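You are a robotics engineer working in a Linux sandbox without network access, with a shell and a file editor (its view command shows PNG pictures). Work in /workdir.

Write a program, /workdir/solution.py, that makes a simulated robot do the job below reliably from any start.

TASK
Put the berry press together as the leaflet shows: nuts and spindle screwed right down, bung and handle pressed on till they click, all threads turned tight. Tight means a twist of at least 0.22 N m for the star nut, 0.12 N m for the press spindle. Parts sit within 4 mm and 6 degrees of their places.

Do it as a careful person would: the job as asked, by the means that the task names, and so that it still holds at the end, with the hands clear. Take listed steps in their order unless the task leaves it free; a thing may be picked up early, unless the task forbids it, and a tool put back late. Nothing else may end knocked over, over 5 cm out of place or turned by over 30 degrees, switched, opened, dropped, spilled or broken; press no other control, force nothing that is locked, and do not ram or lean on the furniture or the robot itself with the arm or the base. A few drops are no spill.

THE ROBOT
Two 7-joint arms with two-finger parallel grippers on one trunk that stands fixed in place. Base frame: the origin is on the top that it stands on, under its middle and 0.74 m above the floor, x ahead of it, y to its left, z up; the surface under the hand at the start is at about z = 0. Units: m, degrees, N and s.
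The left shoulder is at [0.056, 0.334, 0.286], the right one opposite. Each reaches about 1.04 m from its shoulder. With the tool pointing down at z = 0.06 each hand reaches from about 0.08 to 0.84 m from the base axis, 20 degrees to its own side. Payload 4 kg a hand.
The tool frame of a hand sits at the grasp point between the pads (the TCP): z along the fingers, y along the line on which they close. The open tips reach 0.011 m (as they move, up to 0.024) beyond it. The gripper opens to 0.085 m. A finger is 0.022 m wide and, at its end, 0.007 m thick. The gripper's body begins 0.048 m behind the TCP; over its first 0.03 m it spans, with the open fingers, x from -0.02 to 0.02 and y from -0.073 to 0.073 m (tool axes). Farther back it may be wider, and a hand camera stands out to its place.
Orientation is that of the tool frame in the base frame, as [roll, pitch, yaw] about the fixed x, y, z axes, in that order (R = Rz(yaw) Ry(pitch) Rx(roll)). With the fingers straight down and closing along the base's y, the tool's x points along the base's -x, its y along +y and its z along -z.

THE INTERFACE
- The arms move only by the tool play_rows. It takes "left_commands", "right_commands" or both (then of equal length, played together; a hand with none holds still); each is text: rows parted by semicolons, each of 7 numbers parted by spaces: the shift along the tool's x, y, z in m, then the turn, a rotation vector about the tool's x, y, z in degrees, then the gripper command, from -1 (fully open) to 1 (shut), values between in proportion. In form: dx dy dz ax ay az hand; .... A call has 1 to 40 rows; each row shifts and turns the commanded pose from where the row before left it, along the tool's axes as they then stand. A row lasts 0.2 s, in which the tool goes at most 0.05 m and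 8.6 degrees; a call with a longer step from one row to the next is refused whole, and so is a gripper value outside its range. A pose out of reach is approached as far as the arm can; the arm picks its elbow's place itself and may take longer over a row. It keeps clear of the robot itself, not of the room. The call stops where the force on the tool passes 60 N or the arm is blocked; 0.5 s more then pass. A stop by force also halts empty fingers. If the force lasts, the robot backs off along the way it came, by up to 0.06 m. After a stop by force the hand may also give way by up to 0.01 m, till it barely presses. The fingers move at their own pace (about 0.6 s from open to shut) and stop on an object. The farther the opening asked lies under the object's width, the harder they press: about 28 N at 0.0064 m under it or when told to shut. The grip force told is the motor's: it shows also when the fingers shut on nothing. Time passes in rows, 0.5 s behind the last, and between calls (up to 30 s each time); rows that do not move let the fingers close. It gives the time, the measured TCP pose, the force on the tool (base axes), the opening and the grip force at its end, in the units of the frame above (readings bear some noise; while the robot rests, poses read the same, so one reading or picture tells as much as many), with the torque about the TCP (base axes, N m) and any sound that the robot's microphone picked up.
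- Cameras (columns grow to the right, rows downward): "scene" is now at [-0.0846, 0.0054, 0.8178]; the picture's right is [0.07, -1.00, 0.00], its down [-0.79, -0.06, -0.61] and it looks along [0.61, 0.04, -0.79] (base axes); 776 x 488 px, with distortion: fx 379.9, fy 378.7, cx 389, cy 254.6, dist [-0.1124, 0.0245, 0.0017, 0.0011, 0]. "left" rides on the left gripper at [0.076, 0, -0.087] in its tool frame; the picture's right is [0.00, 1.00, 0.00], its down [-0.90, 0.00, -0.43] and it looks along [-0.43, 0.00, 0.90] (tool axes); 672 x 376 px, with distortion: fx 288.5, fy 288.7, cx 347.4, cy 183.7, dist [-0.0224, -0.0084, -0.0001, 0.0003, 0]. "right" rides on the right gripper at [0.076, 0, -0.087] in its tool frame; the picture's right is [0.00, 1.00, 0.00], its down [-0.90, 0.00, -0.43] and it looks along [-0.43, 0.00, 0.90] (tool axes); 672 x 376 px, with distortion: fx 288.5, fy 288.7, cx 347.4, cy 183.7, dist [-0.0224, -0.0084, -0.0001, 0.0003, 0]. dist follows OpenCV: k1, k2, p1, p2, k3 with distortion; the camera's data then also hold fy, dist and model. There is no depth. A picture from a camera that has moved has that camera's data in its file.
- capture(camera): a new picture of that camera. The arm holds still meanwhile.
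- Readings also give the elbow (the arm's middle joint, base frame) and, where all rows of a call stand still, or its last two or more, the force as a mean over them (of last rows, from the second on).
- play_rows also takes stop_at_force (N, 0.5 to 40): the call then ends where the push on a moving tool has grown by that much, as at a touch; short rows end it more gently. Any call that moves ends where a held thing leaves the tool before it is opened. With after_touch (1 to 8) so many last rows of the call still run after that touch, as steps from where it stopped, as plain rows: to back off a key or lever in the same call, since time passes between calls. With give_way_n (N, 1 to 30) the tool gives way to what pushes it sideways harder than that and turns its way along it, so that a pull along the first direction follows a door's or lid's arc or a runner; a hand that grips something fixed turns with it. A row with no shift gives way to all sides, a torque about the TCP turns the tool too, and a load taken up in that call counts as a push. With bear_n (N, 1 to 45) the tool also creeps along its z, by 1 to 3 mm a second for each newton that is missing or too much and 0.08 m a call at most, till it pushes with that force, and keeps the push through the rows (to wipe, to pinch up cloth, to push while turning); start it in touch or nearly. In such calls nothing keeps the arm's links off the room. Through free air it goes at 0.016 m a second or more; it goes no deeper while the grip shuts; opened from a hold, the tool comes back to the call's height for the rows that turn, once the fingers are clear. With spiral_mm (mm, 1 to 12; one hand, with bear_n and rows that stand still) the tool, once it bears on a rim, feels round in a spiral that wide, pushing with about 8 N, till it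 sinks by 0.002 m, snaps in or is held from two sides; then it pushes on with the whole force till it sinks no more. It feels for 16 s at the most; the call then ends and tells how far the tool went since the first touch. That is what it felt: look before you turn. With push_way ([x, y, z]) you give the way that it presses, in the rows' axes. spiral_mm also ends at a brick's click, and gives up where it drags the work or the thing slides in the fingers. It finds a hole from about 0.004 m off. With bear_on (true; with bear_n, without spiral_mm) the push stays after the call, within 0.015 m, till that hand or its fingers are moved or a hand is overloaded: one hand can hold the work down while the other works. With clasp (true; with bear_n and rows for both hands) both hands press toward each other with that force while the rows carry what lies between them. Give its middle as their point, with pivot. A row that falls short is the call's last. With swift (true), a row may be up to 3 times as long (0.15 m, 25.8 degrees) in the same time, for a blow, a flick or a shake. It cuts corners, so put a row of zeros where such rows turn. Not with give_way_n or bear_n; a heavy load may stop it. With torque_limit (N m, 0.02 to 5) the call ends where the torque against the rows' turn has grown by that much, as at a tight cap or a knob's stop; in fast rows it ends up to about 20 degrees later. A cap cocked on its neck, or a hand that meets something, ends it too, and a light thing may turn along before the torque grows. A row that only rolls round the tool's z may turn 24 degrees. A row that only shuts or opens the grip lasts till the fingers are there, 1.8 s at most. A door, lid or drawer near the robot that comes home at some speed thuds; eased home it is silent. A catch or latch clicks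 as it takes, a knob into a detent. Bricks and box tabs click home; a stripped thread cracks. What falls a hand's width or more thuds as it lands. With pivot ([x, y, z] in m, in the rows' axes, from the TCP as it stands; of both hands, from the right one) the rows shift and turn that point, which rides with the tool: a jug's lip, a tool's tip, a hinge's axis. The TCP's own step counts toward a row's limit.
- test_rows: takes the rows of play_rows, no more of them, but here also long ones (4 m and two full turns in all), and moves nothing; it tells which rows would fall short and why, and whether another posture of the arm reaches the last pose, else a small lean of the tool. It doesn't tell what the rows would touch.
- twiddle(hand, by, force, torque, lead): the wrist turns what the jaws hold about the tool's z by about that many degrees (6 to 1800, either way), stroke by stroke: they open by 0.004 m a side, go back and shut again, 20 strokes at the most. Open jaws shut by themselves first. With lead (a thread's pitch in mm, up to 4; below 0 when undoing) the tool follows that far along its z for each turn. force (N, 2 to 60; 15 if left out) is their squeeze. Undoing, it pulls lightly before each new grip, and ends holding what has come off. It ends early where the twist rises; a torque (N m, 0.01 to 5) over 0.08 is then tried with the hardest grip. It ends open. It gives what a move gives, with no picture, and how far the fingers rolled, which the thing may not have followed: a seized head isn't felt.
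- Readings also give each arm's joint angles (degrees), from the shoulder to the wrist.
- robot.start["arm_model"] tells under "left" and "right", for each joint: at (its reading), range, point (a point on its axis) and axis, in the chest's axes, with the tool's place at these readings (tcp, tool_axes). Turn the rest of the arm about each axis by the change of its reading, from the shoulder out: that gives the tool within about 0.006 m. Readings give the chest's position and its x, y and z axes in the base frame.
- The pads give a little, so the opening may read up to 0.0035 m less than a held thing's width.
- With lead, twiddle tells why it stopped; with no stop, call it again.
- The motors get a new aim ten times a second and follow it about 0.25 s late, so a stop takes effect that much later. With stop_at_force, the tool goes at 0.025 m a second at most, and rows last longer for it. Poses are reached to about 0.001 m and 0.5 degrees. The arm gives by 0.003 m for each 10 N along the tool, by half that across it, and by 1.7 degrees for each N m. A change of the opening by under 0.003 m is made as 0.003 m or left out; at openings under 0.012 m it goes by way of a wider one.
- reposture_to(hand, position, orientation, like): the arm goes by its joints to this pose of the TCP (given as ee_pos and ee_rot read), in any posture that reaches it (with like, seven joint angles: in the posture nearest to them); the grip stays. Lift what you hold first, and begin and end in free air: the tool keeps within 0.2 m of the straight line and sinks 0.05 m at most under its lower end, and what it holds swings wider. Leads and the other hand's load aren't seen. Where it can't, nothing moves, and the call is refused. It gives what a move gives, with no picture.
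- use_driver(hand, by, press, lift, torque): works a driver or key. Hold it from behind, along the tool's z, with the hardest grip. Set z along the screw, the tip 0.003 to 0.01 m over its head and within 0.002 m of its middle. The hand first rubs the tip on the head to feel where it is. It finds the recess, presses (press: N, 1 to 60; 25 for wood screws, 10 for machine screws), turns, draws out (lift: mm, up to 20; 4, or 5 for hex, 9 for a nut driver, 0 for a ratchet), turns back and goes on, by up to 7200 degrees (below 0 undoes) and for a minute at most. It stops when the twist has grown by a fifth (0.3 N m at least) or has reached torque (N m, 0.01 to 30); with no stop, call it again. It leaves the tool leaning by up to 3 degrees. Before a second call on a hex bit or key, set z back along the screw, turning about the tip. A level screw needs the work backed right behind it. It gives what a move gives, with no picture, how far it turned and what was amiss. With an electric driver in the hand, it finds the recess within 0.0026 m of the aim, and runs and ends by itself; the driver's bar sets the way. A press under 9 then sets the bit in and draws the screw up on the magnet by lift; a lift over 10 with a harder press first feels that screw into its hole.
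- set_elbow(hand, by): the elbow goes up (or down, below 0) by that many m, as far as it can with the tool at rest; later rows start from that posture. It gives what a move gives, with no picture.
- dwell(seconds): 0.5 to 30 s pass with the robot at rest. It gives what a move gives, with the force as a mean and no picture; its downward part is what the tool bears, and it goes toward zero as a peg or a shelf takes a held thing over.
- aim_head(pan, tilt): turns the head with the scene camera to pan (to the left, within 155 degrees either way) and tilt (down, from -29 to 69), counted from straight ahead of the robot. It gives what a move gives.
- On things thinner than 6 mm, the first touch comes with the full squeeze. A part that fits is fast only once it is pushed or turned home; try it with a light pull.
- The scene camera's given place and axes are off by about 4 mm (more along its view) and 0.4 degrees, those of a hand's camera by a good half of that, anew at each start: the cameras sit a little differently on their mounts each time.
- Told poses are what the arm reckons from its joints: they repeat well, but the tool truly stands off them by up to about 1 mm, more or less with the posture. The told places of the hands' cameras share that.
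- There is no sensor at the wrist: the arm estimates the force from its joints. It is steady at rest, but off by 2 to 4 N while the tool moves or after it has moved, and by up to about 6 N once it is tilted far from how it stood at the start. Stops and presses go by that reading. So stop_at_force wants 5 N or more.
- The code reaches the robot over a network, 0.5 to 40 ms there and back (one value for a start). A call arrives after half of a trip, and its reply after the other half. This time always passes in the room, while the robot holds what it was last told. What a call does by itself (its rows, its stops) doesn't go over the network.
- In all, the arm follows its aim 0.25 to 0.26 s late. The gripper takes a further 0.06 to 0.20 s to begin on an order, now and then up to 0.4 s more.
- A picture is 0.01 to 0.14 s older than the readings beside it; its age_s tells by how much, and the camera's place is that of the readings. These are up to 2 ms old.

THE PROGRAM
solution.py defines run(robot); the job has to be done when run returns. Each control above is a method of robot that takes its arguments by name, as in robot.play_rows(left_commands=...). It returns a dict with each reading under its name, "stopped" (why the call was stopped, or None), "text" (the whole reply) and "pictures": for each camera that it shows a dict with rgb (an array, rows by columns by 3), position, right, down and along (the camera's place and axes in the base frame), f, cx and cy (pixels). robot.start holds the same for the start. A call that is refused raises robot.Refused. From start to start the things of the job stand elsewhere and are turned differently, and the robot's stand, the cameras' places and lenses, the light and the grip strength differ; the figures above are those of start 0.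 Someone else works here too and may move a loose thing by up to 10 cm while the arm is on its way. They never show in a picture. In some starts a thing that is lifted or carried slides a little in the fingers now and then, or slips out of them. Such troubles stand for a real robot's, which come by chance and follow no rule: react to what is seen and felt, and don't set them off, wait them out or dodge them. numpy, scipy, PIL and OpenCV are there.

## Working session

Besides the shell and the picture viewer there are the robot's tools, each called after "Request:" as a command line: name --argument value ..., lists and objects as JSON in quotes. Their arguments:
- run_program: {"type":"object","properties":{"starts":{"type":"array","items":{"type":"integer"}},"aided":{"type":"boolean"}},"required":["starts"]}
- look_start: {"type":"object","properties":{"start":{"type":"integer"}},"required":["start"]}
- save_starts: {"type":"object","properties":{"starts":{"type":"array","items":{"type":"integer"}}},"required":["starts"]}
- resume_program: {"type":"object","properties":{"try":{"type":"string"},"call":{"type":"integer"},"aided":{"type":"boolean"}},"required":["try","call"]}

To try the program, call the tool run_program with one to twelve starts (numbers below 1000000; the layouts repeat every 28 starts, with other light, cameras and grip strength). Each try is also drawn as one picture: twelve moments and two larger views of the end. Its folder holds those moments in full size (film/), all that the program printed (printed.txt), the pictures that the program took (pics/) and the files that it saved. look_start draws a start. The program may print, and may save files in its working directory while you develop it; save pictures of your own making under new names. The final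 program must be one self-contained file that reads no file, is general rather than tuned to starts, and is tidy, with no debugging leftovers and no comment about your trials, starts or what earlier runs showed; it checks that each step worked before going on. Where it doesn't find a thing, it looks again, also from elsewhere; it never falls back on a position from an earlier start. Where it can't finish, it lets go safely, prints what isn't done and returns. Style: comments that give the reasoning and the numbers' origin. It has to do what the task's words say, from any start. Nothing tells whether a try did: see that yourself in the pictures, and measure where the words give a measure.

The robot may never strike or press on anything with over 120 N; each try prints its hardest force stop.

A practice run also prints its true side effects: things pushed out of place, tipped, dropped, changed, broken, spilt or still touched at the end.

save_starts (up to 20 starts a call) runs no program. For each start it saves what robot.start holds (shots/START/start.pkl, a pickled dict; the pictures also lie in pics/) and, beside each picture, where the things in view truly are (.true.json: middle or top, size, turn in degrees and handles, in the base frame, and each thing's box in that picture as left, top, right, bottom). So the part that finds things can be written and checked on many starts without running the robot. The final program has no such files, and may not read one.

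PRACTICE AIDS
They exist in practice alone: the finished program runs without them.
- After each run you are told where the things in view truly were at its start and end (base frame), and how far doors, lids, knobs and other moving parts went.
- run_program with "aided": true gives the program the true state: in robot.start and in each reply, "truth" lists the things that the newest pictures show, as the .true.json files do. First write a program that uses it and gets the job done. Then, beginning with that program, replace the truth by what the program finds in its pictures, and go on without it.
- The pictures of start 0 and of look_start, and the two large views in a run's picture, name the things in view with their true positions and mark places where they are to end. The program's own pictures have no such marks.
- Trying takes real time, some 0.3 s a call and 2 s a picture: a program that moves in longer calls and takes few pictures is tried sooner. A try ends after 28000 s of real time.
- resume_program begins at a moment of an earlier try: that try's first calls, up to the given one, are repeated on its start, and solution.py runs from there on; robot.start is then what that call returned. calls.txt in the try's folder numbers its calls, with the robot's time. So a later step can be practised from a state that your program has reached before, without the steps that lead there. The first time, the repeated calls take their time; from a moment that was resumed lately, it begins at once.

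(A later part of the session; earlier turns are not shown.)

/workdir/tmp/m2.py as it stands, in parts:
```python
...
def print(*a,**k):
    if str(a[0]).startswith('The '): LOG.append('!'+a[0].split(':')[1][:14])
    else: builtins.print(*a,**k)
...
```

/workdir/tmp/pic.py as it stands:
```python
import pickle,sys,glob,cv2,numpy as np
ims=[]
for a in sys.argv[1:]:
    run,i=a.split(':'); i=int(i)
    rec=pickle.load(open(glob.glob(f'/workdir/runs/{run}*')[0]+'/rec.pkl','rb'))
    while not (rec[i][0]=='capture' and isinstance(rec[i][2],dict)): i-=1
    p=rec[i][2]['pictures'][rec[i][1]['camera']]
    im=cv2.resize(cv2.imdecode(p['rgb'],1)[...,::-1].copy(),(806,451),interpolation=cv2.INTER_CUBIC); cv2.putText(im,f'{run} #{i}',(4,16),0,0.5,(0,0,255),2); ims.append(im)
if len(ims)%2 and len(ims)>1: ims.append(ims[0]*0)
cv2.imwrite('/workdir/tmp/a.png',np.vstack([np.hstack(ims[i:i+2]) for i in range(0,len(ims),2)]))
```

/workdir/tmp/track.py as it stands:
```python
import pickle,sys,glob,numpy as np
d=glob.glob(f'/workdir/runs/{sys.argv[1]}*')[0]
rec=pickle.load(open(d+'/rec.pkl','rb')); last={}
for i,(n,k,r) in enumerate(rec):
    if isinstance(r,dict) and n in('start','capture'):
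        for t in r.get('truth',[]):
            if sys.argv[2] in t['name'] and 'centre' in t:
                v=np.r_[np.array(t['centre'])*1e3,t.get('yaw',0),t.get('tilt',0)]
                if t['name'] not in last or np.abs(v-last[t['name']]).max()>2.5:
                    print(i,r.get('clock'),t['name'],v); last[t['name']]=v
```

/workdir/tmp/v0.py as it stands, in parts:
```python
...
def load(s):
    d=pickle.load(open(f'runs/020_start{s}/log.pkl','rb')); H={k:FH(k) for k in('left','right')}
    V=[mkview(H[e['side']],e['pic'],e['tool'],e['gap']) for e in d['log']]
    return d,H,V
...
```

```bash
cd /workdir && python tmp/pic.py 027_start9:532 027_start9:544 027_start9:553 027_start9:573; python - <<'E'
import pickle
rec=pickle.load(open('/workdir/runs/027_start9/rec.pkl','rb'))
for i in range(533,575):
    n,k,r=rec[i]
    if isinstance(r,dict) and 'text' in r:
        ex=[l for l in r['text'].splitlines() if l.startswith(('heard','stopped'))]
        if i<546 or ex: print(i,n,{a:b for a,b in k.items() if a in('hand','bear_n')},(k.get('left_commands') or '')[:70],r.get('left_ee_pos'),r.get('left_ee_rot'),r.get('left_finger_gap'),r.get('left_ft_torque'),ex)
E
```

```text
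533 play_rows {} 0.00022 0.00009 0.00182 -0.04416 -0.46116 -0.29369 1.00000 [0.5339, 0.0498, 0.2747] [179.8, -0.3, -54.9] 0.024 [0.18, 0.25, -0.05] []
534 play_rows {} -0.00002 -0.00000 0.00187 0.00000 0.00000 0.00000 1.00000; -0.00002 -0 [0.5334, 0.0511, 0.2508] [179.8, -0.2, -54.8] 0.024 [0.3, 0.51, -0.1] ["stopped in row 16 (left hand): the force on the tool changed by as much as was asked; the commanded pose now lies on the row's line, as far along as the tool got"]
535 play_rows {'bear_n': 15} 0.00000 0.00000 0.00000 0.00000 0.00000 0.00000 1.00000; 0.00000 0.000 [0.5335, 0.0511, 0.2505] [179.9, -0.4, -54.8] 0.024 [0.39, 0.65, -0.09] []
536 play_rows {'bear_n': 23} 0.00000 0.00000 0.00000 0.00000 0.00000 0.00000 1.00000; 0.00000 0.000 [0.5335, 0.0509, 0.2498] [-179.9, -0.7, -54.8] 0.024 [0.35, 0.57, -0.09] []
537 play_rows {'bear_n': 31} 0.00000 0.00000 0.00000 0.00000 0.00000 0.00000 1.00000; 0.00000 0.000 [0.5338, 0.0501, 0.2466] [-179.9, -0.8, -54.9] 0.024 [0.42, 0.53, -0.11] []
538 play_rows {'bear_n': 39} 0.00000 0.00000 0.00000 0.00000 0.00000 0.00000 1.00000; 0.00000 0.000 [0.5338, 0.0501, 0.2465] [-179.8, -0.9, -54.9] 0.024 [0.5, 0.6, -0.09] []
539 play_rows {} 0.00000 0.00000 0.00000 0.00000 0.00000 0.00000 0.17647 [0.5336, 0.0503, 0.2468] [-179.9, -0.9, -54.9] 0.0348 [0.36, 0.43, -0.08] []
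540 play_rows {} 0.00007 -0.00002 -0.00459 0.00000 0.00000 0.00000 0.17647; 0.00007 -0. [0.534, 0.05, 0.2544] [-180.0, -0.3, -54.9] 0.0348 [0.4, 0.18, 0.02] []
541 reposture_to {'hand': 'left'}  [0.2999, -0.0003, 0.4502] [180.0, 0.1, -102.3] 0.0348 [0.14, 0.26, -0.02] []
542 reposture_to {'hand': 'left'}  [0.5037, -0.0009, 0.2169] [179.9, 12.5, -119.8] 0.0348 [0.29, 0.07, -0.12] []
543 dwell {}  [0.5035, -0.0015, 0.2176] [-180.0, 12.5, -119.8] 0.0348 [0.31, 0.12, -0.11] []
544 capture {}  None None None None []
545 reposture_to {'hand': 'left'}  [0.5038, -0.001, 0.2881] [-180.0, 12.5, -119.8] 0.0348 [0.27, 0.25, -0.07] []
```

View /workdir/tmp/a.png

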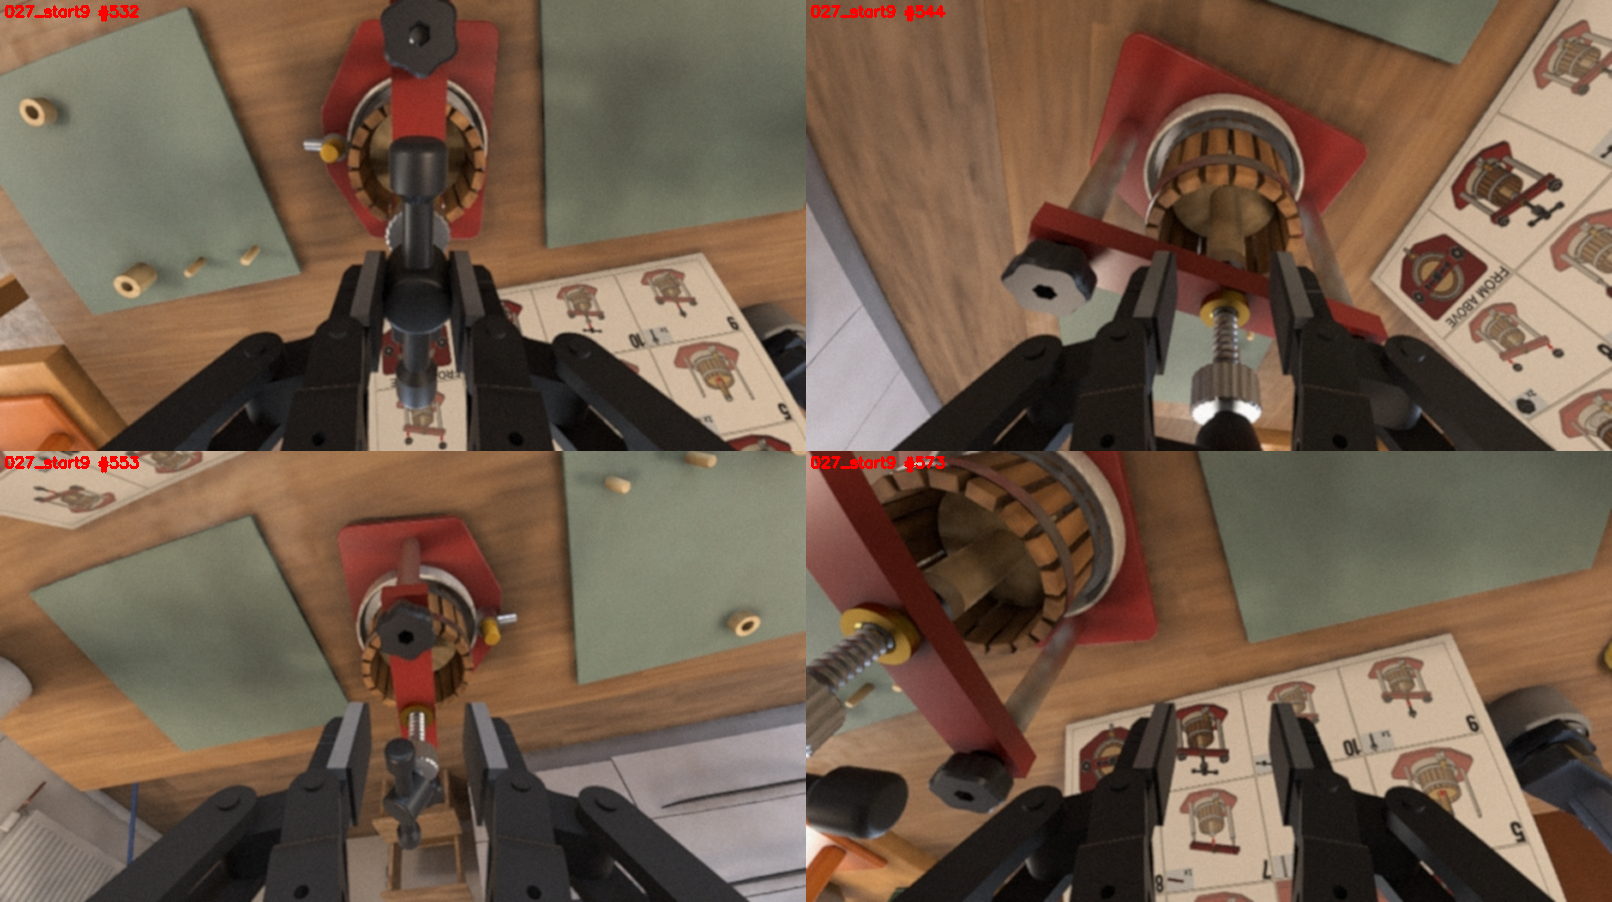

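```bash
cd /workdir && for d in runs/02[4567]*; do echo "== $d"; sed -n '/ATTEMPT handle/,$p' $d/log.txt | grep -E "pick|inserted|bear_n|stop_at|seated" | tail -8 | cut -c20-175 | sed "s/stopped in row/st/; s/(left hand): the force on the//; s/play_rows//"; done | cut -c1-140
```

```text
== runs/024_start0
   pick handle ('left', 24, array([ 0. ,  0. , 29.6]), array([ 0.,  0., -1.]), 'lean', 0)
      {'stop_at_force': 7} ['st 16  '] p [443.1  29.7 251.3] F [-0.2  0.   1.4] gap 23.6
   inserted off 0.3 -2.5 0.2 cost 63
      {'bear_n': 15} [] p [443.3  29.4 251. ] F [-2.1  1.6 12.6] gap 23.6
      {'bear_n': 23} [] p [443.5  29.3 250.8] F [-3.2  2.9 21.2] gap 23.6
      {'bear_n': 31} ['heard: snap'] p [443.2  29.8 248.2] F [-4.2  4.8 26.5] gap 23.6
   seated handle n1 1.07 off 0.3 0.6 0.1 mid [443.7  29.7 231.8] tilt 0 err [-0.3 -0.3 -2.2]
== runs/025_start1
   pick handle ('left', 24, array([ 0. ,  0. , 29.6]), array([ 0.,  0., -1.]), 'lean', 0)
      {'stop_at_force': 7} ['st 16  '] p [519.   51.1 251.1] F [ 0.   0.  -0.3] gap 24.2
   inserted off 1.1 -2.1 0.1 cost 59
      {'bear_n': 15} [] p [519.1  51.  250.8] F [-2.9  1.7 13.6] gap 24.2
      {'bear_n': 23} [] p [519.2  50.7 250.4] F [-4.4  3.4 20.6] gap 24.2
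      {'bear_n': 31} [] p [520.1  50.1 245.9] F [-3.1  4.2 22.3] gap 24.2
      {'bear_n': 39} ['heard: snap'] p [520.   50.1 245.6] F [-6.7  7.1 36.3] gap 24.2
   seated handle n1 0.78 off 0.5 1.6 0.3 mid [518.6  51.  232.8] tilt 0 err [ 0.6 -0.  -2.2]
== runs/025_start2
   pick handle ('left', 24, array([ 0. ,  0. , 29.6]), array([ 0.,  0., -1.]), 'lean', 17)
      {'stop_at_force': 7} ['st 15  '] p [460.6  25.3 251.7] F [-1.   2.1  1.1] gap 23.7
   inserted off 0.5 -2.3 0.7 cost 65
      {'bear_n': 15} [] p [460.8  25.  251.4] F [-2.7  1.1 12.4] gap 23.7
      {'bear_n': 23} [] p [460.9  24.9 251.3] F [-4.   2.5 20.8] gap 23.7
      {'bear_n': 31} ['heard: snap'] p [460.3  24.8 248.6] F [-6.   4.2 24.6] gap 23.7
   seated handle n1 1.06 off 0.3 0.2 0.1 mid [461.   25.8 231.8] tilt 0 err [-0.   0.8 -2.2]
== runs/025_start21
== runs/025_start24
== runs/025_start26
== runs/025_start6
   pick handle ('left', 24, array([  0. ,   9.3, -17.2]), array([ 0. , -0.7,  0.7]), 'lean', 45)
      {'stop_at_force': 7} ['st 15 (right hand): the force on the'] p [425.4   4.7 253.2] F [ 1.8 -2.3  0. ] gap 23.9
   inserted off 0.6 -0.2 0.3 cost 84
      {'bear_n': 15} [] p [425.4   4.8 252.7] F [ 1.  -4.2 13.9] gap 23.9
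      {'bear_n': 23} ['heard: snap'] p [425.8   4.1 251.6] F [-0.3 -5.8 20.3] gap 23.9
   seated handle n1 0.99 off 0.5 0.4 0.1 mid [424.4   5.5 231.4] tilt 0 err [-0.6 -0.5 -2.6]
== runs/026_start12
   pick handle ('left', 24, array([ 3.4,  1.6, 30.1]), array([-0.2, -0.1, -1. ]), 'lean', 15)
   pick handle ('left', 24, array([ 0. ,  0. , 29.6]), array([ 0.,  0., -1.]), 'lean', 0)
      {'stop_at_force': 7} ['st 16  '] p [511.4 107.7 251.5] F [ 0.1 -2.3 -1.1] gap 23.7
   inserted off 0.4 -2.2 0.3 cost 64
      {'bear_n': 15} [] p [511.7 107.5 251.3] F [-3.   0.2 13.4] gap 23.7
      {'bear_n': 23} ['heard: snap'] p [511.6 108.1 250.1] F [-5.   2.2 21.5] gap 23.7
   seated handle n1 0.98 off 0.4 0.8 0.1 mid [511.3 107.6 231.5] tilt 0 err [ 0.3  0.6 -2.5]
== runs/026_start21
   pick handle ('left', 24, array([ 0. ,  0. , 29.6]), array([ 0.,  0., -1.]), 'lean', 0)
      {'stop_at_force': 7} ['st 16  '] p [409.9  79.  251.4] F [ 0.4 -0.8  1.3] gap 23.5
   inserted off 1.0 -2.1 0.1 cost 61
      {'bear_n': 15} [] p [410.1  78.9 251.1] F [-1.7  1.3 14.1] gap 23.5
      {'bear_n': 23} [] p [410.2  78.9 251. ] F [-3.3  2.5 21.5] gap 23.5
      {'bear_n': 31} ['heard: snap'] p [409.6  79.1 248.3] F [-5.9  5.  25.8] gap 23.5
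   seated handle n1 1.07 off 0.7 1.2 0.1 mid [409.2  78.9 232. ] tilt 0 err [ 0.2 -0.1 -2. ]
== runs/026_start24
   pick handle ('left', 24, array([ 0. ,  0. , 29.6]), array([ 0.,  0., -1.]), 'lean', 0)
      {'stop_at_force': 7} ['st 14  '] p [576.1  74.3 252.3] F [-0.8 -0.7 -0.2] gap 24.0
   inserted off 0.3 -1.0 0.2 cost 76
      {'bear_n': 15} [] p [576.2  74.1 250.5] F [-4.7  1.  10.3] gap 24.0
      {'bear_n': 23} [] p [576.2  74.1 250.2] F [-6.9  2.2 20.2] gap 24.0
      {'bear_n': 31} [] p [577.3  73.2 245.9] F [-6.7  2.1 23.4] gap 24.0
      {'bear_n': 39} ['heard: snap'] p [577.2  73.3 245.5] F [-9.2  4.  34.8] gap 24.0
   seated handle n1 1.04 off 0.7 1.4 0.1 mid [574.8  74.9 232.4] tilt 0 err [-0.2  0.9 -2.6]
== runs/026_start26
   pick handle ('left', 16, array([ 37.8, -17.7,  14. ]), array([ 0.5,  0.9, -0. ]), 'lean', 30)
      {'stop_at_force': 7} ['st 12 (right hand): the force on the'] p [482.2  98.5 266.5] F [-4.2 -6.1  2.5] gap 22.7
   inserted off 2.1 1.1 0.5 cost 87
      {'bear_n': 15} [] p [482.   98.5 265.7] F [-6.1 -9.1 10.4] gap 22.7
      {'bear_n': 23} ['heard: snap'] p [481.4  98.  264.2] F [ -8.8 -11.   16.4] gap 22.7
   seated handle n1 0.94 off 1.1 1.9 0.1 mid [486.9 100.9 233. ] tilt 0 err [ 1.9  2.9 -1. ]
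== runs/026_start3
   pick handle ('left', 24, array([ 0. ,  0. , 29.6]), array([ 0.,  0., -1.]), 'lean', 0)
      {'stop_at_force': 7} ['st 16  '] p [499.1  -6.3 250.4] F [-0.9  1.6  1.5] gap 23.5
   inserted off 0.8 -2.8 0.4 cost 70
      {'bear_n': 15} [] p [498.9  -6.3 250.1] F [-0.7  3.1 11.1] gap 23.5
      {'bear_n': 23} [] p [499.   -6.3 249.9] F [-3.   5.1 20. ] gap 23.5
      {'bear_n': 31} ['heard: snap'] p [498.9  -6.1 246.2] F [-4.4  6.6 25.2] gap 23.5
   seated handle n1 0.99 off 0.5 1.2 0.1 mid [499.1  -5.8 231.9] tilt 0 err [ 0.1  0.2 -2.1]
== runs/026_start7
== runs/027_start15
   pick handle ('left', 24, array([ 0. ,  0. , 29.6]), array([ 0.,  0., -1.]), 'lean', 0)
      {'stop_at_force': 7} ['st 15  '] p [516.2 116.7 251.8] F [-2.8  1.4  0.6] gap 23.7
   inserted off 1.0 -2.0 0.1 cost 57
      {'bear_n': 15} [] p [516.4 116.5 251.5] F [-7.   3.3 13.1] gap 23.7
      {'bear_n': 23} [] p [516.5 116.5 250.8] F [-8.8  3.2 20.2] gap 23.7
      {'bear_n': 31} ['heard: snap'] p [516.4 116.7 246.8] F [-8.9  4.  23.1] gap 23.7
   seated handle n1 0.89 off 0.3 3.6 0.4 mid [516.3 116.9 234.9] tilt 0 err [1.3 0.9 0.9]
   seated handle n2 1.11 off 0.8 0.7 0.9 mid [516.1 116.6 232. ] tilt 1 err [ 1.1  0.6 -2. ]
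== runs/027_start4
== runs/027_start5
   pick handle ('left', 24, array([ 6.6,  3.1, 28.7]), array([-0.5, -0.2, -0.9]), 'lean', 30)
   pick handle ('left', 24, array([ 0. ,  0. , 29.6]), array([ 0.,  0., -1.]), 'lean', 0)
      {'stop_at_force': 7} ['st 12  '] p [539.9  93.5 253.7] F [-0.9 -0.4 -0.9] gap 23.7
   inserted off 0.5 0.0 0.3 cost 61
      {'bear_n': 15} [] p [540.1  93.5 250.8] F [-5.5  3.4 12.7] gap 23.7
      {'bear_n': 23} [] p [540.1  93.5 250.6] F [-7.9  4.7 20.6] gap 23.7
      {'bear_n': 31} ['heard: snap'] p [539.6  93.9 249.1] F [-10.2   6.   28.2] gap 23.7
   seated handle n1 0.90 off 0.4 0.8 0.0 mid [539.8  94.1 232.2] tilt 0 err [ 0.8  0.1 -1.8]
== runs/027_start7
   pick handle ('left', 16, array([56.7, -8.2, 23.7]), array([-0.7,  0.5, -0.5]), 'lean', 42)
      {'stop_at_force': 7} ['st 16 (right hand): the force on the'] p [470.5 117.6 263.3] F [0.9 0.3 1.7] gap 23.2
   inserted off 0.2 -2.0 0.4 cost 82
      {'bear_n': 15} [] p [470.6 117.8 262.9] F [ 0.4 -0.8 10.7] gap 23.2
      {'bear_n': 23} [] p [470.5 117.9 262. ] F [-1.5 -3.1 19.6] gap 23.2
      {'bear_n': 31} ['heard: snap'] p [470.3 117.6 261.5] F [-3.1 -4.9 28.5] gap 23.2
   seated handle n1 0.89 off 0.1 0.2 0.1 mid [476.6 121.1 230.6] tilt 0 err [-0.4  1.1 -3.4]
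== runs/027_start8
   pick handle ('left', 24, array([ 6.6,  3.1, 28.7]), array([-0.5, -0.2, -0.9]), 'lean', 30)
   pick handle ('left', 24, array([ 0. ,  0. , 29.6]), array([ 0.,  0., -1.]), 'lean', 0)
      {'stop_at_force': 7} ['st 15  '] p [490.3 112.5 251.6] F [1.  0.5 0.5] gap 23.6
   inserted off 0.3 -1.4 0.4 cost 52
      {'bear_n': 15} [] p [490.4 112.2 251.3] F [-0.4  2.4 13.5] gap 23.6
      {'bear_n': 23} ['heard: snap'] p [490.6 112.5 250.8] F [-2.1  4.7 22.5] gap 23.6
   seated handle n1 1.14 off 0.7 0.8 0.0 mid [491.7 112.8 231.5] tilt 0 err [ 0.7 -0.2 -2.5]
== runs/027_start9
   pick handle ('left', 24, array([ 0. ,  0. , 29.6]), array([ 0.,  0., -1.]), 'lean', 0)
      {'stop_at_force': 7} ['st 16  '] p [533.4  51.1 250.8] F [ 0.4  1.8 -0.2] gap 24.0
   inserted off 0.7 -3.1 0.4 cost 80
      {'bear_n': 15} [] p [533.5  51.1 250.5] F [-2.1  3.5 12.9] gap 24.0
      {'bear_n': 23} [] p [533.5  50.9 249.8] F [-3.8  5.1 19.4] gap 24.0
      {'bear_n': 31} [] p [533.8  50.1 246.6] F [-5.7  4.5 27.5] gap 24.0
      {'bear_n': 39} [] p [533.8  50.1 246.5] F [-8.   6.  36.1] gap 24.0
   seated handle n3 0.19 off 0.6 0.1 0.1 mid [533.   51.  231.8] tilt 0 err [ 5.   2.  -9.2]
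```

```bash
cd /workdir && sed -n '/ATTEMPT bung/,/DONE bung/p' runs/027_start4/log.txt | cut -c1-200; python tmp/track.py 027_start4 bung | head -12; cat tmp/slides.py | head -30; python tmp/slides.py 027
```

```text
[   332 #144 c  78] ATTEMPT bung
[   332 #144 c  83]   pick bung ('left', 12, array([-19.8,   0. ,   5.3]), array([ 1. ,  0. , -0.3]), 'lean', 19)
[   349 #148 c  84]   search bung r0.01 n1 -> 1.41 mid [818.6 202.3  17.1] tilt 94 err [ 0.6 -0.7 -0.9]
[   349 #148 c  84]   confirm bung 1.38 d [-0.2 -1.   0. ] r [-0.  -0.1 -1.5] mid [818.7 202.4  17.2] tilt 94 err [ 0.7 -0.6 -0.8]
[   354 #151 c  84]   closed left 11.6 of 12
[   359 #154 c  84]   held bung 1.19  vs grip d [-0.4  0.  -0.3] r [ 0.  -0.7 -0. ] mid [818.6 202.9  77. ] tilt 93 err [ 0.6 -0.1 -2. ]
[   359 #154 c  85]   pass_over
[   366 #156 c  85]     reposture_to {'hand': 'left', 'position': [0.484161616860028, 0.21534549843673229, 0.26814973336723114], 'orientation': [161.3223640319729, 27.51807525514971, 82.42698984605947
[   366 #156 c  85] TROUBLE in pass_over : it has left the fingers
[   366 #156 c  85] ATTEMPT bung
[   366 #156 c  85]   locate
[   381 #165 c  86]   search bung r0.16 n3 -> 1.25 mid [498.6 193.8   8.2] tilt 94 err [ 0.6 -0.2 -1.8]
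[   381 #165 c  91]   pick bung ('left', 36, array([ -1. , -19.1,  18. ]), array([0., 1., 0.]), 'lean', 11)
[   392 #170 c  91]   search bung r0.01 n1 -> 1.38 mid [498.5 194.1   8.2] tilt 94 err [ 0.5  0.1 -1.8]
[   392 #170 c  91]   confirm bung 1.45 d [-0.   0.3  0. ] r [ 0.1  0.1 -0.8] mid [498.6 194.1   8.2] tilt 94 err [ 0.6  0.1 -1.8]
[   397 #173 c  91]   closed left 36.0 of 36
[   401 #176 c  91]   held bung 1.23  vs grip d [-0.5 -0.1 -0.4] r [ 0. -0.  0.] mid [498.1 195.6  67.3] tilt 94 err [ 0.1  0.6 -1.7]
[   401 #176 c  92]   put_down
[   404 #179 c  92]   held bung 1.28  vs grip d [-0.5 -0.2 -0.4] r [-0.1 -0.   0.2] mid [461.8 205.7  78.3] tilt 94 err [ 0.8  0.7 -1.7]
[   410 #183 c 140]   pick bung ('left', 12, array([20.5,  0. ,  1. ]), array([-1.,  0., -0.]), 'lean', 11)
[   447 #187 c 140]   search bung r0.01 n1 -> 1.49 mid [461.8 204.5   8.2] tilt 94 err [-0.2  0.5 -1.8]
[   447 #187 c 140]   confirm bung 1.46 d [-0.1 -1.   0.1] r [-0.  -0.1 -0.4] mid [461.7 204.6   8.2] tilt 94 err [-0.3  0.6 -1.8]
[   452 #190 c 140]   closed left 11.6 of 12
[   456 #193 c 140]   held bung 1.02  vs grip d [-0.1  0.  -0.1] r [ 0.  0. -0.] mid [461.9 205.4  67.9] tilt 94 err [-0.1  0.4 -1.1]
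[   456 #193 c 141]   pass_over
[   463 #197 c 141]   held bung 0.95  vs grip d [-0.3 -0.1 -0.2] r [-0.  -0.1  0. ] mid [325.2  54.9 211. ] tilt 37 err [-0.8 -1.1  0. ]
[   470 #204 c 141]   HELD2 bung 1.21 vs grip d [-0.4  0.1  0. ] r [ 0.  -0.1  0.1] mid [324.9  54.8 210.9] tilt 37 err [-1.1 -1.2 -0.1]
[   476 #207 c 141]   closed right 15.9 of 16
[   483 #212 c 141]   held bung 0.77  vs grip d [-0.2  0.  -0.1] r [ 0.  -0.2 -0. ] mid [324.3  55.1 210.8] tilt 38 err [-0.7 -0.9 -0.2]
[   488 #216 c 141]   held bung 0.76  vs grip d [-0.3 -0.1 -0.2] r [ 0.1  0.1 -0. ] mid [428.5 -44.7 213.4] tilt 0 err [0.5 0.3 0.4]
[   488 #216 c 142]   press 0.95 d [-0.1 -0.1  0. ] r [-0.  -0.  -0.2] at [486.7   5.5  -1.2]
[   495 #219 c 142]   held bung 0.61  vs grip d [-0.1 -0.1 -0.1] r [ 0.1 -0.1  0. ] mid [429.  -45.2  71.7] tilt 0 err [-0.  -0.2 -0.3]
[   495 #219 c 142]   press 0.70 d [ 0.   0.3 -0. ] r [-0.   0.   0.2] at [486.7   5.8  -1.3]
[   499 #221 c 142]     play_rows {'stop_at_force': 7} ['stopped in row 10 (right hand): the force on the'] p [429.2 -44.4  82.8] F [ 2.   1.5 -0.7] gap 15.9
[   499 #221 c 142]   inserted off 0.9 2.2 0.3 cost 36
[   499 #221 c 142]   press_home
[   500 #222 c 142]     play_rows {'bear_n': 15} [] p [429.  -44.4  79.6] F [-0.5 -1.6  9.9] gap 15.9
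[   500 #223 c 142]     play_rows {'bear_n': 23} ['heard: snap'] p [429.  -44.6  74.5] F [-0.3 -1.5 13.8] gap 15.9
[   509 #228 c 142]   seated bung n1 1.59 off 0.3 0.0 0.2 mid [428.7 -44.4  44.7] tilt 0 err [-0.3 -0.4 -1.3]
[   509 #228 c 142] DONE bung
0 0.0 outlet bung [ 818.  203.   18. -127.   93.]
154 None outlet bung [ 818.  203.   79. -119.   92.]
159 None outlet bung [498. 194.  10.   0.  93.]
176 None outlet bung [498. 195.  69.   2.  93.]
179 None outlet bung [461. 205.  80. -79.  93.]
187 None outlet bung [462. 204.  10. -34.  93.]
193 None outlet bung [462. 205.  69. -61.  94.]
197 None outlet bung [ 326.   56.  211. -110.   38.]
216 None outlet bung [428. -45. 213. -64.   0.]
219 None outlet bung [429. -45.  72. -64.   0.]
227 None outlet bung [429. -44.  46. -64.   0.]
import pickle,sys,glob,numpy as np
from scipy.spatial.transform import Rotation as Ro
np.set_printoptions(precision=1,suppress=True)
N=('bung','drain plate','basket','ram','sleeve','yoke','nut','spindle','handle')
for d in sorted(sum((glob.glob(f'/workdir/runs/{a}*') for a in sys.argv[1:]),[])):
    rec=pickle.load(open(d+'/rec.pkl','rb')); st=None; last={}; out=[]
    for i,(n,k,r) in enumerate(rec):
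        if not isinstance(r,dict): continue
        if 'left_ee_pos' in r and n!='capture':
            st=r
            for s in('left','right'):
                if r[s+'_gripper_force']<10: last.pop(s,None)
            if 'left the tool' in str(r.get('stopped')): out.append(f'#{i} LEFT {n}')
        if n=='capture':
            for s in('left','right'):
                if st[s+'_gripper_force']>10 and st[s+'_finger_gap']>.003:
                    R=Ro.from_euler('xyz',st[s+'_ee_rot'],degrees=True).as_matrix(); p=np.array(st[s+'_ee_pos'])
                    c=[t for t in r.get('truth',[]) if any(x in t['name'] for x in N) and 'centre' in t and np.linalg.norm(t['centre']-p)<.1 and (s not in last or t['name']==last[s][0])]
                    if not c: continue
                    t=min(c,key=lambda t:np.linalg.norm(t['centre']-p-.02*R[:,2])); v=R.T@(t['centre']-p)*1e3
                    if s in last and np.linalg.norm(v-last[s][1])>2.3: out.append(f"#{i} {t['name']} {v-last[s][1]} down {-R[2]}")
                    last[s]=(t['name'],v)
    print(d[14:],*out,sep='\n   ')
027_start15
   #97 outlet bung [ 0.  -2.1 -0.9] down [-0.7 -0.7 -0.1]
027_start4
   #156 LEFT reposture_to
   #413 star nut [ 0.5 -0.8 -4.4] down [ 0. -0.  1.]
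027_start5
027_start7
   #385 star nut [-0.8 -0.1 -4.5] down [0. 0. 1.]
027_start8
   #407 press spindle [-0.1  2.4  0.1] down [0. 0. 1.]
027_start9
```

```bash
cd /workdir && sed -n '/ATTEMPT sleeve/,/ATTEMPT yoke/p' runs/027_start5/log.txt | cut -c1-170 | head -50;  sed -n '/ATTEMPT spindle/,/ATTEMPT handle/p' runs/027_start5/log.txt | cut -c1-170 | head -50; python tmp/track.py 027_start5 spindle | head
```

```text
[   388 #193 c  98] ATTEMPT sleeve
[   388 #193 c 106]   pick sleeve ('left', 19, array([  2.8,   0. , 136.5]), array([-0.3,  0. , -1. ]), 'lean', 15)
[   400 #197 c 106]   search sleeve r0.01 n1 -> 0.95 mid [620.  291.1  74. ] tilt 0 err [ 1.   0.1 -1. ]
[   400 #197 c 106]   confirm sleeve 0.95 d [ 0.5 -0.1  0. ] r [ 0.  -0.1 -0. ] mid [620.1 291.1  73.9] tilt 0 err [ 1.1  0.1 -1.1]
[   405 #200 c 106]   closed left 18.5 of 19
[   409 #203 c 106]   held sleeve 1.00  vs grip d [-0.3  0.  -0.2] r [ 0.2 -0.1  0.1] mid [619.7 291.5 133.6] tilt 0 err [ 0.7  0.5 -1.4]
[   409 #203 c 117]   put_down
[   429 #208 c 118]   held sleeve 1.23  vs grip d [-0.2  0.  -0.1] r [ 0.2 -0.1  0.1] mid [367.  -80.2 144. ] tilt 0 err [ 1.  -0.2 -1. ]
[   436 #212 c 126]   pick sleeve ('left', 19, array([  2.8,   0. , 136.5]), array([-0.3,  0. , -1. ]), 'lean', 15)
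[   446 #216 c 127]   search sleeve r0.01 n1 -> 0.92 mid [364.9 -79.6  74. ] tilt 0 err [ 0.9 -0.6 -1. ]
[   446 #216 c 127]   confirm sleeve 0.87 d [-1.9  1.9 -0. ] r [ 1.3  0.7 -4. ] mid [364.1 -78.1  74. ] tilt 2 err [ 0.1  0.9 -1. ]
[   451 #219 c 127]   closed left 18.9 of 19
[   455 #222 c 127]   held sleeve 1.16  vs grip d [-0.6 -0.  -0.4] r [-0.3  1.2 -0.1] mid [364.  -80.2 133.8] tilt 0 err [ 0.  -0.2 -1.2]
[   455 #222 c 131]   put_down
[   462 #225 c 131]   held sleeve 1.04  vs grip d [-0.6 -0.  -0.4] r [-0.3  1.3 -0.1] mid [ 341.4 -205.1  143.9] tilt 0 err [ 0.4 -0.1 -1.1]
[   469 #229 c 138]   pick sleeve ('left', 19, array([  2.8,   0. , 136.5]), array([-0.3,  0. , -1. ]), 'lean', 15)
[   479 #233 c 139]   search sleeve r0.01 n1 -> 1.05 mid [ 340.9 -205.5   74. ] tilt 0 err [-0.1 -0.5 -1. ]
[   479 #233 c 139]   confirm sleeve 1.05 d [ 0.1  2.2 -0. ] r [ 2.4 -0.2 -1.9] mid [ 341.1 -202.8   74. ] tilt 2 err [ 0.1  2.2 -1. ]
[   484 #236 c 139]   closed left 18.9 of 19
[   489 #239 c 139]   held sleeve 0.98  vs grip d [ 0.1 -0.1  0.1] r [-0.5  1.7 -0.1] mid [ 342.1 -205.   133.1] tilt 1 err [ 0.1  0.  -0.9]
[   489 #239 c 143]   put_down
[   496 #242 c 143]   held sleeve 1.17  vs grip d [ 0.1 -0.1  0.1] r [-0.5  1.6 -0.1] mid [ 265.8 -129.8  143.1] tilt 0 err [ 0.8 -0.8 -0.9]
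[   503 #246 c 150]   pick sleeve ('left', 19, array([  2.8,   0. , 136.5]), array([-0.3,  0. , -1. ]), 'lean', 15)
[   513 #250 c 150]   search sleeve r0.01 n1 -> 0.90 mid [ 265.7 -130.8   74. ] tilt 0 err [ 0.7 -0.8 -1. ]
[   513 #250 c 150]   confirm sleeve 0.90 d [-0.  -0.8 -0. ] r [-0.1 -0.2 -0.1] mid [ 265.9 -130.9   74. ] tilt 0 err [ 0.9 -0.9 -1. ]
[   518 #253 c 150]   closed left 17.5 of 19
[   523 #256 c 150]   held sleeve 0.93  vs grip d [-0.1 -0.  -0.1] r [-0.1  0.  -0. ] mid [ 265.1 -130.2  133.3] tilt 0 err [ 0.1 -0.2 -1.7]
[   523 #256 c 154]   put_down
[   530 #259 c 154]   held sleeve 1.08  vs grip d [-0.1 -0.  -0.1] r [-0.1 -0.  -0. ] mid [ 441.1 -130.1  144.1] tilt 0 err [ 0.1 -0.1 -1.9]
[   536 #263 c 154] TROUBLE in attempt : no grip on it suits its seat
[   536 #263 c 154] ATTEMPT sleeve
[   536 #263 c 161]   pick sleeve ('left', 19, array([  2.8,   0. , 136.5]), array([-0.3,  0. , -1. ]), 'lean', 15)
[   549 #267 c 162]   search sleeve r0.01 n1 -> 0.96 mid [ 439.4 -130.2   74. ] tilt 0 err [ 0.4 -0.2 -1. ]
[   549 #267 c 162]   confirm sleeve 0.91 d [ 0.7  0.9 -0. ] r [ 0.9 -2.  -1.9] mid [ 441.6 -129.1   74. ] tilt 2 err [ 2.6  0.9 -1. ]
[   555 #270 c 162]   closed left 17.5 of 19
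[   559 #273 c 162]   held sleeve 1.13  vs grip d [-0.2  0.  -0.2] r [-0.1  2.4 -0. ] mid [ 441.5 -130.   132.4] tilt 1 err [ 0.5  0.  -1.6]
[   564 #278 c 162]   held sleeve 0.85  vs grip d [-0.1  0.  -0.1] r [-0.2  3.3 -0. ] mid [620.4  61.7 262.1] tilt 1 err [ 0.4 -1.3 -1.9]
[   564 #278 c 162]   press 0.86 d [-0.1 -0.8  0. ] r [ 0.  -0.   0.2] at [540.8  94.2  -0.5]
[   566 #281 c 162]   held sleeve 0.91  vs grip d [-0.2 -0.  -0.1] r [-0.1  2.8 -0. ] mid [619.7  62.7 254.7] tilt 0 err [ 0.7 -1.3 -1.3]
[   566 #281 c 162]   press 0.87 d [ 0.4 -0.6  0. ] r [-0. -0.  0.] at [541.2  93.6  -0.5]
[   586 #285 c 162]   inserted off 1.0 -0.3 0.4 cost 84
[   591 #289 c 163]   seated sleeve n1 1.12 off 0.7 0.3 0.4 mid [619.3  61.6  83.8] tilt 0 err [ 0.3 -1.4 -0.2]
[   591 #289 c 163] DONE sleeve
[   591 #289 c 163] ATTEMPT sleeve
[   591 #289 c 170]   pick sleeve ('left', 19, array([  0. ,   0. , 140.9]), array([ 0.,  0., -1.]), 'lean', 0)
[   602 #293 c 170]   search sleeve r0.01 n1 -> 1.02 mid [670.9 338.9  74. ] tilt 0 err [ 0.9 -0.1 -1. ]
[   602 #293 c 170]   confirm sleeve 1.02 d [ 0.4 -0.2 -0. ] r [ 0.1  0.  -0. ] mid [670.9 339.   74. ] tilt 0 err [ 0.9  0.  -1. ]
[   607 #296 c 170]   closed left 18.9 of 19
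[   611 #299 c 170]   held sleeve 1.10  vs grip d [-0.4 -0.  -0.3] r [ 0.2  0.6 -0. ] mid [669.9 339.9 133.2] tilt 0 err [-0.1  0.9 -1.8]
[   615 #303 c 170]   held sleeve 0.91  vs grip d [-0.4  0.1 -0.3] r [ 0.3  0.6 -0. ] mid [462.3 125.5 262.5] tilt 0 err [ 0.3  0.5 -1.5]
[  1200 #432 c 183] ATTEMPT spindle
[  1200 #432 c 184]   pick spindle None
[  1200 #432 c 197]   pick spindle ('left', 12, array([-21.6,   0. ,   9.5]), array([ 1. ,  0. , -0.3]), 'lean', 7)
[  1220 #436 c 198]   search spindle r0.12 n1 -> 0.12 mid [846.5 398.4  20.2] tilt 82 err [ 97.5 -29.6  -0.8]
[  1220 #436 c 198] TROUBLE in confirm : it doesn't lie as it was seen before
[  1220 #436 c 198] ATTEMPT spindle
[  1220 #436 c 198]   locate
[  1243 #445 c 199]   search spindle r0.18 n3 -> 0.87 mid [746.9 429.2  20.5] tilt 82 err [-2.1  1.2 -0.5]
[  1243 #445 c 206]   pick spindle ('left', 29, array([19.8,  0. , 68. ]), array([-1.,  0., -0.]), 'lean', 13)
[  1260 #449 c 206]   search spindle r0.01 n1 -> 0.73 mid [746.5 429.3  20.2] tilt 82 err [-2.5  1.3 -0.8]
[  1260 #449 c 206]   confirm spindle 0.71 d [-0.5  0.1 -0.2] r [0.1 0.1 0.9] mid [746.6 429.4  20.5] tilt 82 err [-2.4  1.4 -0.5]
[  1266 #452 c 206]   closed left 29.6 of 29
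[  1270 #455 c 206]   held spindle 1.21  vs grip d [-0.7  0.  -0.5] r [ 0.  -0.2 -0.4] mid [747.3 429.1  80.9] tilt 82 err [-0.7  1.1 -1.1]
[  1270 #455 c 209]   put_down
[  1276 #458 c 209]   held spindle 1.02  vs grip d [-0.7 -0.2 -0.5] r [ 0.  -0.5 -0.5] mid [540.1 244.5  80.9] tilt 82 err [-0.9  1.5 -1.1]
[  1283 #462 c 228]   pick spindle ('left', 12, array([18.,  0., 29.]), array([-1.,  0., -0.]), 'lean', 8)
[  1305 #466 c 228]   search spindle r0.12 n1 -> 0.87 mid [451.  293.7  20.2] tilt 82 err [-87.   52.7   8.2]
[  1305 #466 c 228] TROUBLE in confirm : it doesn't lie as it was seen before
[  1305 #466 c 228] ATTEMPT spindle
[  1305 #466 c 232]   pick spindle None
[  1305 #466 c 241]   pick spindle None
[  1305 #466 c 241] TROUBLE in attempt : no hand can get at it
[  1305 #466 c 241] ATTEMPT spindle
[  1305 #466 c 241]   locate
[  1334 #475 c 243]   search spindle r0.18 n3 -> 0.64 mid [537.3 242.7  11.2] tilt 82 err [-0.7  1.7 -0.8]
[  1340 #478 c 244]   search spindle r0.02 n3 -> 0.61 mid [537.  242.7  11. ] tilt 82 err [-1.   1.7 -1. ]
[  1348 #482 c 245]   search spindle r0.02 n3 -> 0.62 mid [537.  242.6  11.1] tilt 82 err [-1.   1.6 -0.9]
[  1348 #482 c 253]   pick spindle ('left', 12, array([-18. ,   0. ,  44.1]), array([ 1. ,  0. , -0.3]), 'lean', 12)
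[  1362 #487 c 253]   search spindle r0.12 n1 -> 1.21 mid [480.1 329.9  62. ] tilt 0 err [-57.9  88.9  50. ]
[  1362 #487 c 253] TROUBLE in confirm : it doesn't lie as it was seen before
[  1362 #487 c 253] ATTEMPT spindle
[  1362 #487 c 254]   pick spindle ('left', 29, array([-7. ,  0. , 79.8]), array([ 0.,  0., -1.]), 'lean', 0)
[  1370 #491 c 255]   search spindle r0.12 n1 -> 0.83 mid [540.1 244.1  11.2] tilt 82 err [ 2.1  3.1 -0.8]
[  1370 #491 c 255] TROUBLE in confirm : it doesn't lie as it was seen before
[  1370 #491 c 255] ATTEMPT spindle
[  1370 #491 c 260]   pick spindle ('right', 29, array([17.3,  0. , 68. ]), array([-1.,  0., -0.]), 'lean', 13)
[  1388 #499 c 261]   search spindle r0.01 n1 -> 0.85 mid [537.7 243.7  11.2] tilt 82 err [-0.3  2.7 -0.8]
[  1388 #499 c 261]   confirm spindle 0.73 d [-2.3 -0.6 -0.2] r [-0.5 -0.1 -3.7] mid [537.9 243.6  11.2] tilt 82 err [-0.1  2.6 -0.8]
[  1393 #502 c 261]   closed right 29.3 of 29
[  1397 #505 c 261]   held spindle 0.81  vs grip d [-1.1 -0.1 -0.8] r [ 0.  -1.  -0.1] mid [537.9 242.7  71.9] tilt 84 err [-0.1  1.7 -0.1]
[  1397 #505 c 263]   pass_over
[  1404 #509 c 263]   held spindle 1.09  vs grip d [-1.3 -0.2 -0.9] r [ 0.  -1.3 -0.2] mid [397.1 210.4 277. ] tilt 43 err [0.1 1.4 1. ]
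[  1412 #516 c 264]   HELD2 spindle 0.90 vs grip d [-0.7 -0.2 -1.8] r [ 0.  -1.3 -0.2] mid [396.7 210.4 278.3] tilt 43 err [-0.3  1.4  2.3]
[  1417 #519 c 264]   closed left 29.6 of 29
[  1426 #525 c 264]   held spindle 0.92  vs grip d [-0.1  0.1 -0.1] r [ 0.4 -0.9  0. ] mid [397.2 209.2 277.5] tilt 42 err [0.2 0.2 1.5]
[  1433 #530 c 264]   held spindle 1.08  vs grip d [ 0. -0.  0.] r [ 1.   0.1 -0. ] mid [540.8  94.2 253. ] tilt 1 err [ 0.8 -0.8  1. ]
[  1433 #530 c 264]   press 0.90 d [ 0.3 -0.5 -0. ] r [ 0.  -0.  -0.3] at [540.6  94.1  -0.6]
[  1436 #533 c 265]   held spindle 1.06  vs grip d [ 0.1 -0.1  0.1] r [ 1.3  0.2 -0. ] mid [540.8  94.  229.9] tilt 1 err [ 0.8 -1.   1.9]
[  1436 #533 c 265]   press 0.89 d [ 0.1  0.3 -0. ] r [ 0.  -0.  -0.2] at [540.7  94.3  -0.6]
[  1440 #535 c 265]     play_rows {'stop_at_force': 7} ['stopped in row 10 (left hand): the force on the '] p [540.5  93.4 245.3] F [ 1.4 -3.1 -1.5] gap 29.6
0 0.0 press spindle [738. 414.  21. -30.  82.]
203 None press spindle [749. 428.  21.  46.  82.]
455 None press spindle [748. 428.  82.  47.  82.]
458 None press spindle [541. 243.  82.  21.  81.]
466 None press spindle [538. 241.  12.  20.  82.]
505 None press spindle [538. 241.  72.  21.  82.]
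509 None press spindle [397. 209. 276.   3.  41.]
530 None press spindle [540.  95. 252. -56.   1.]
533 None press spindle [540.  95. 228. -57.   1.]
550 None press spindle [539.  94. 190. -55.   0.]
```

```bash
cd /workdir && python tmp/pic.py 027_start5:466 027_start5:487 027_start4:413 027_start4:423 027_start4:434 027_start4:439
```

```text
(no output)
```

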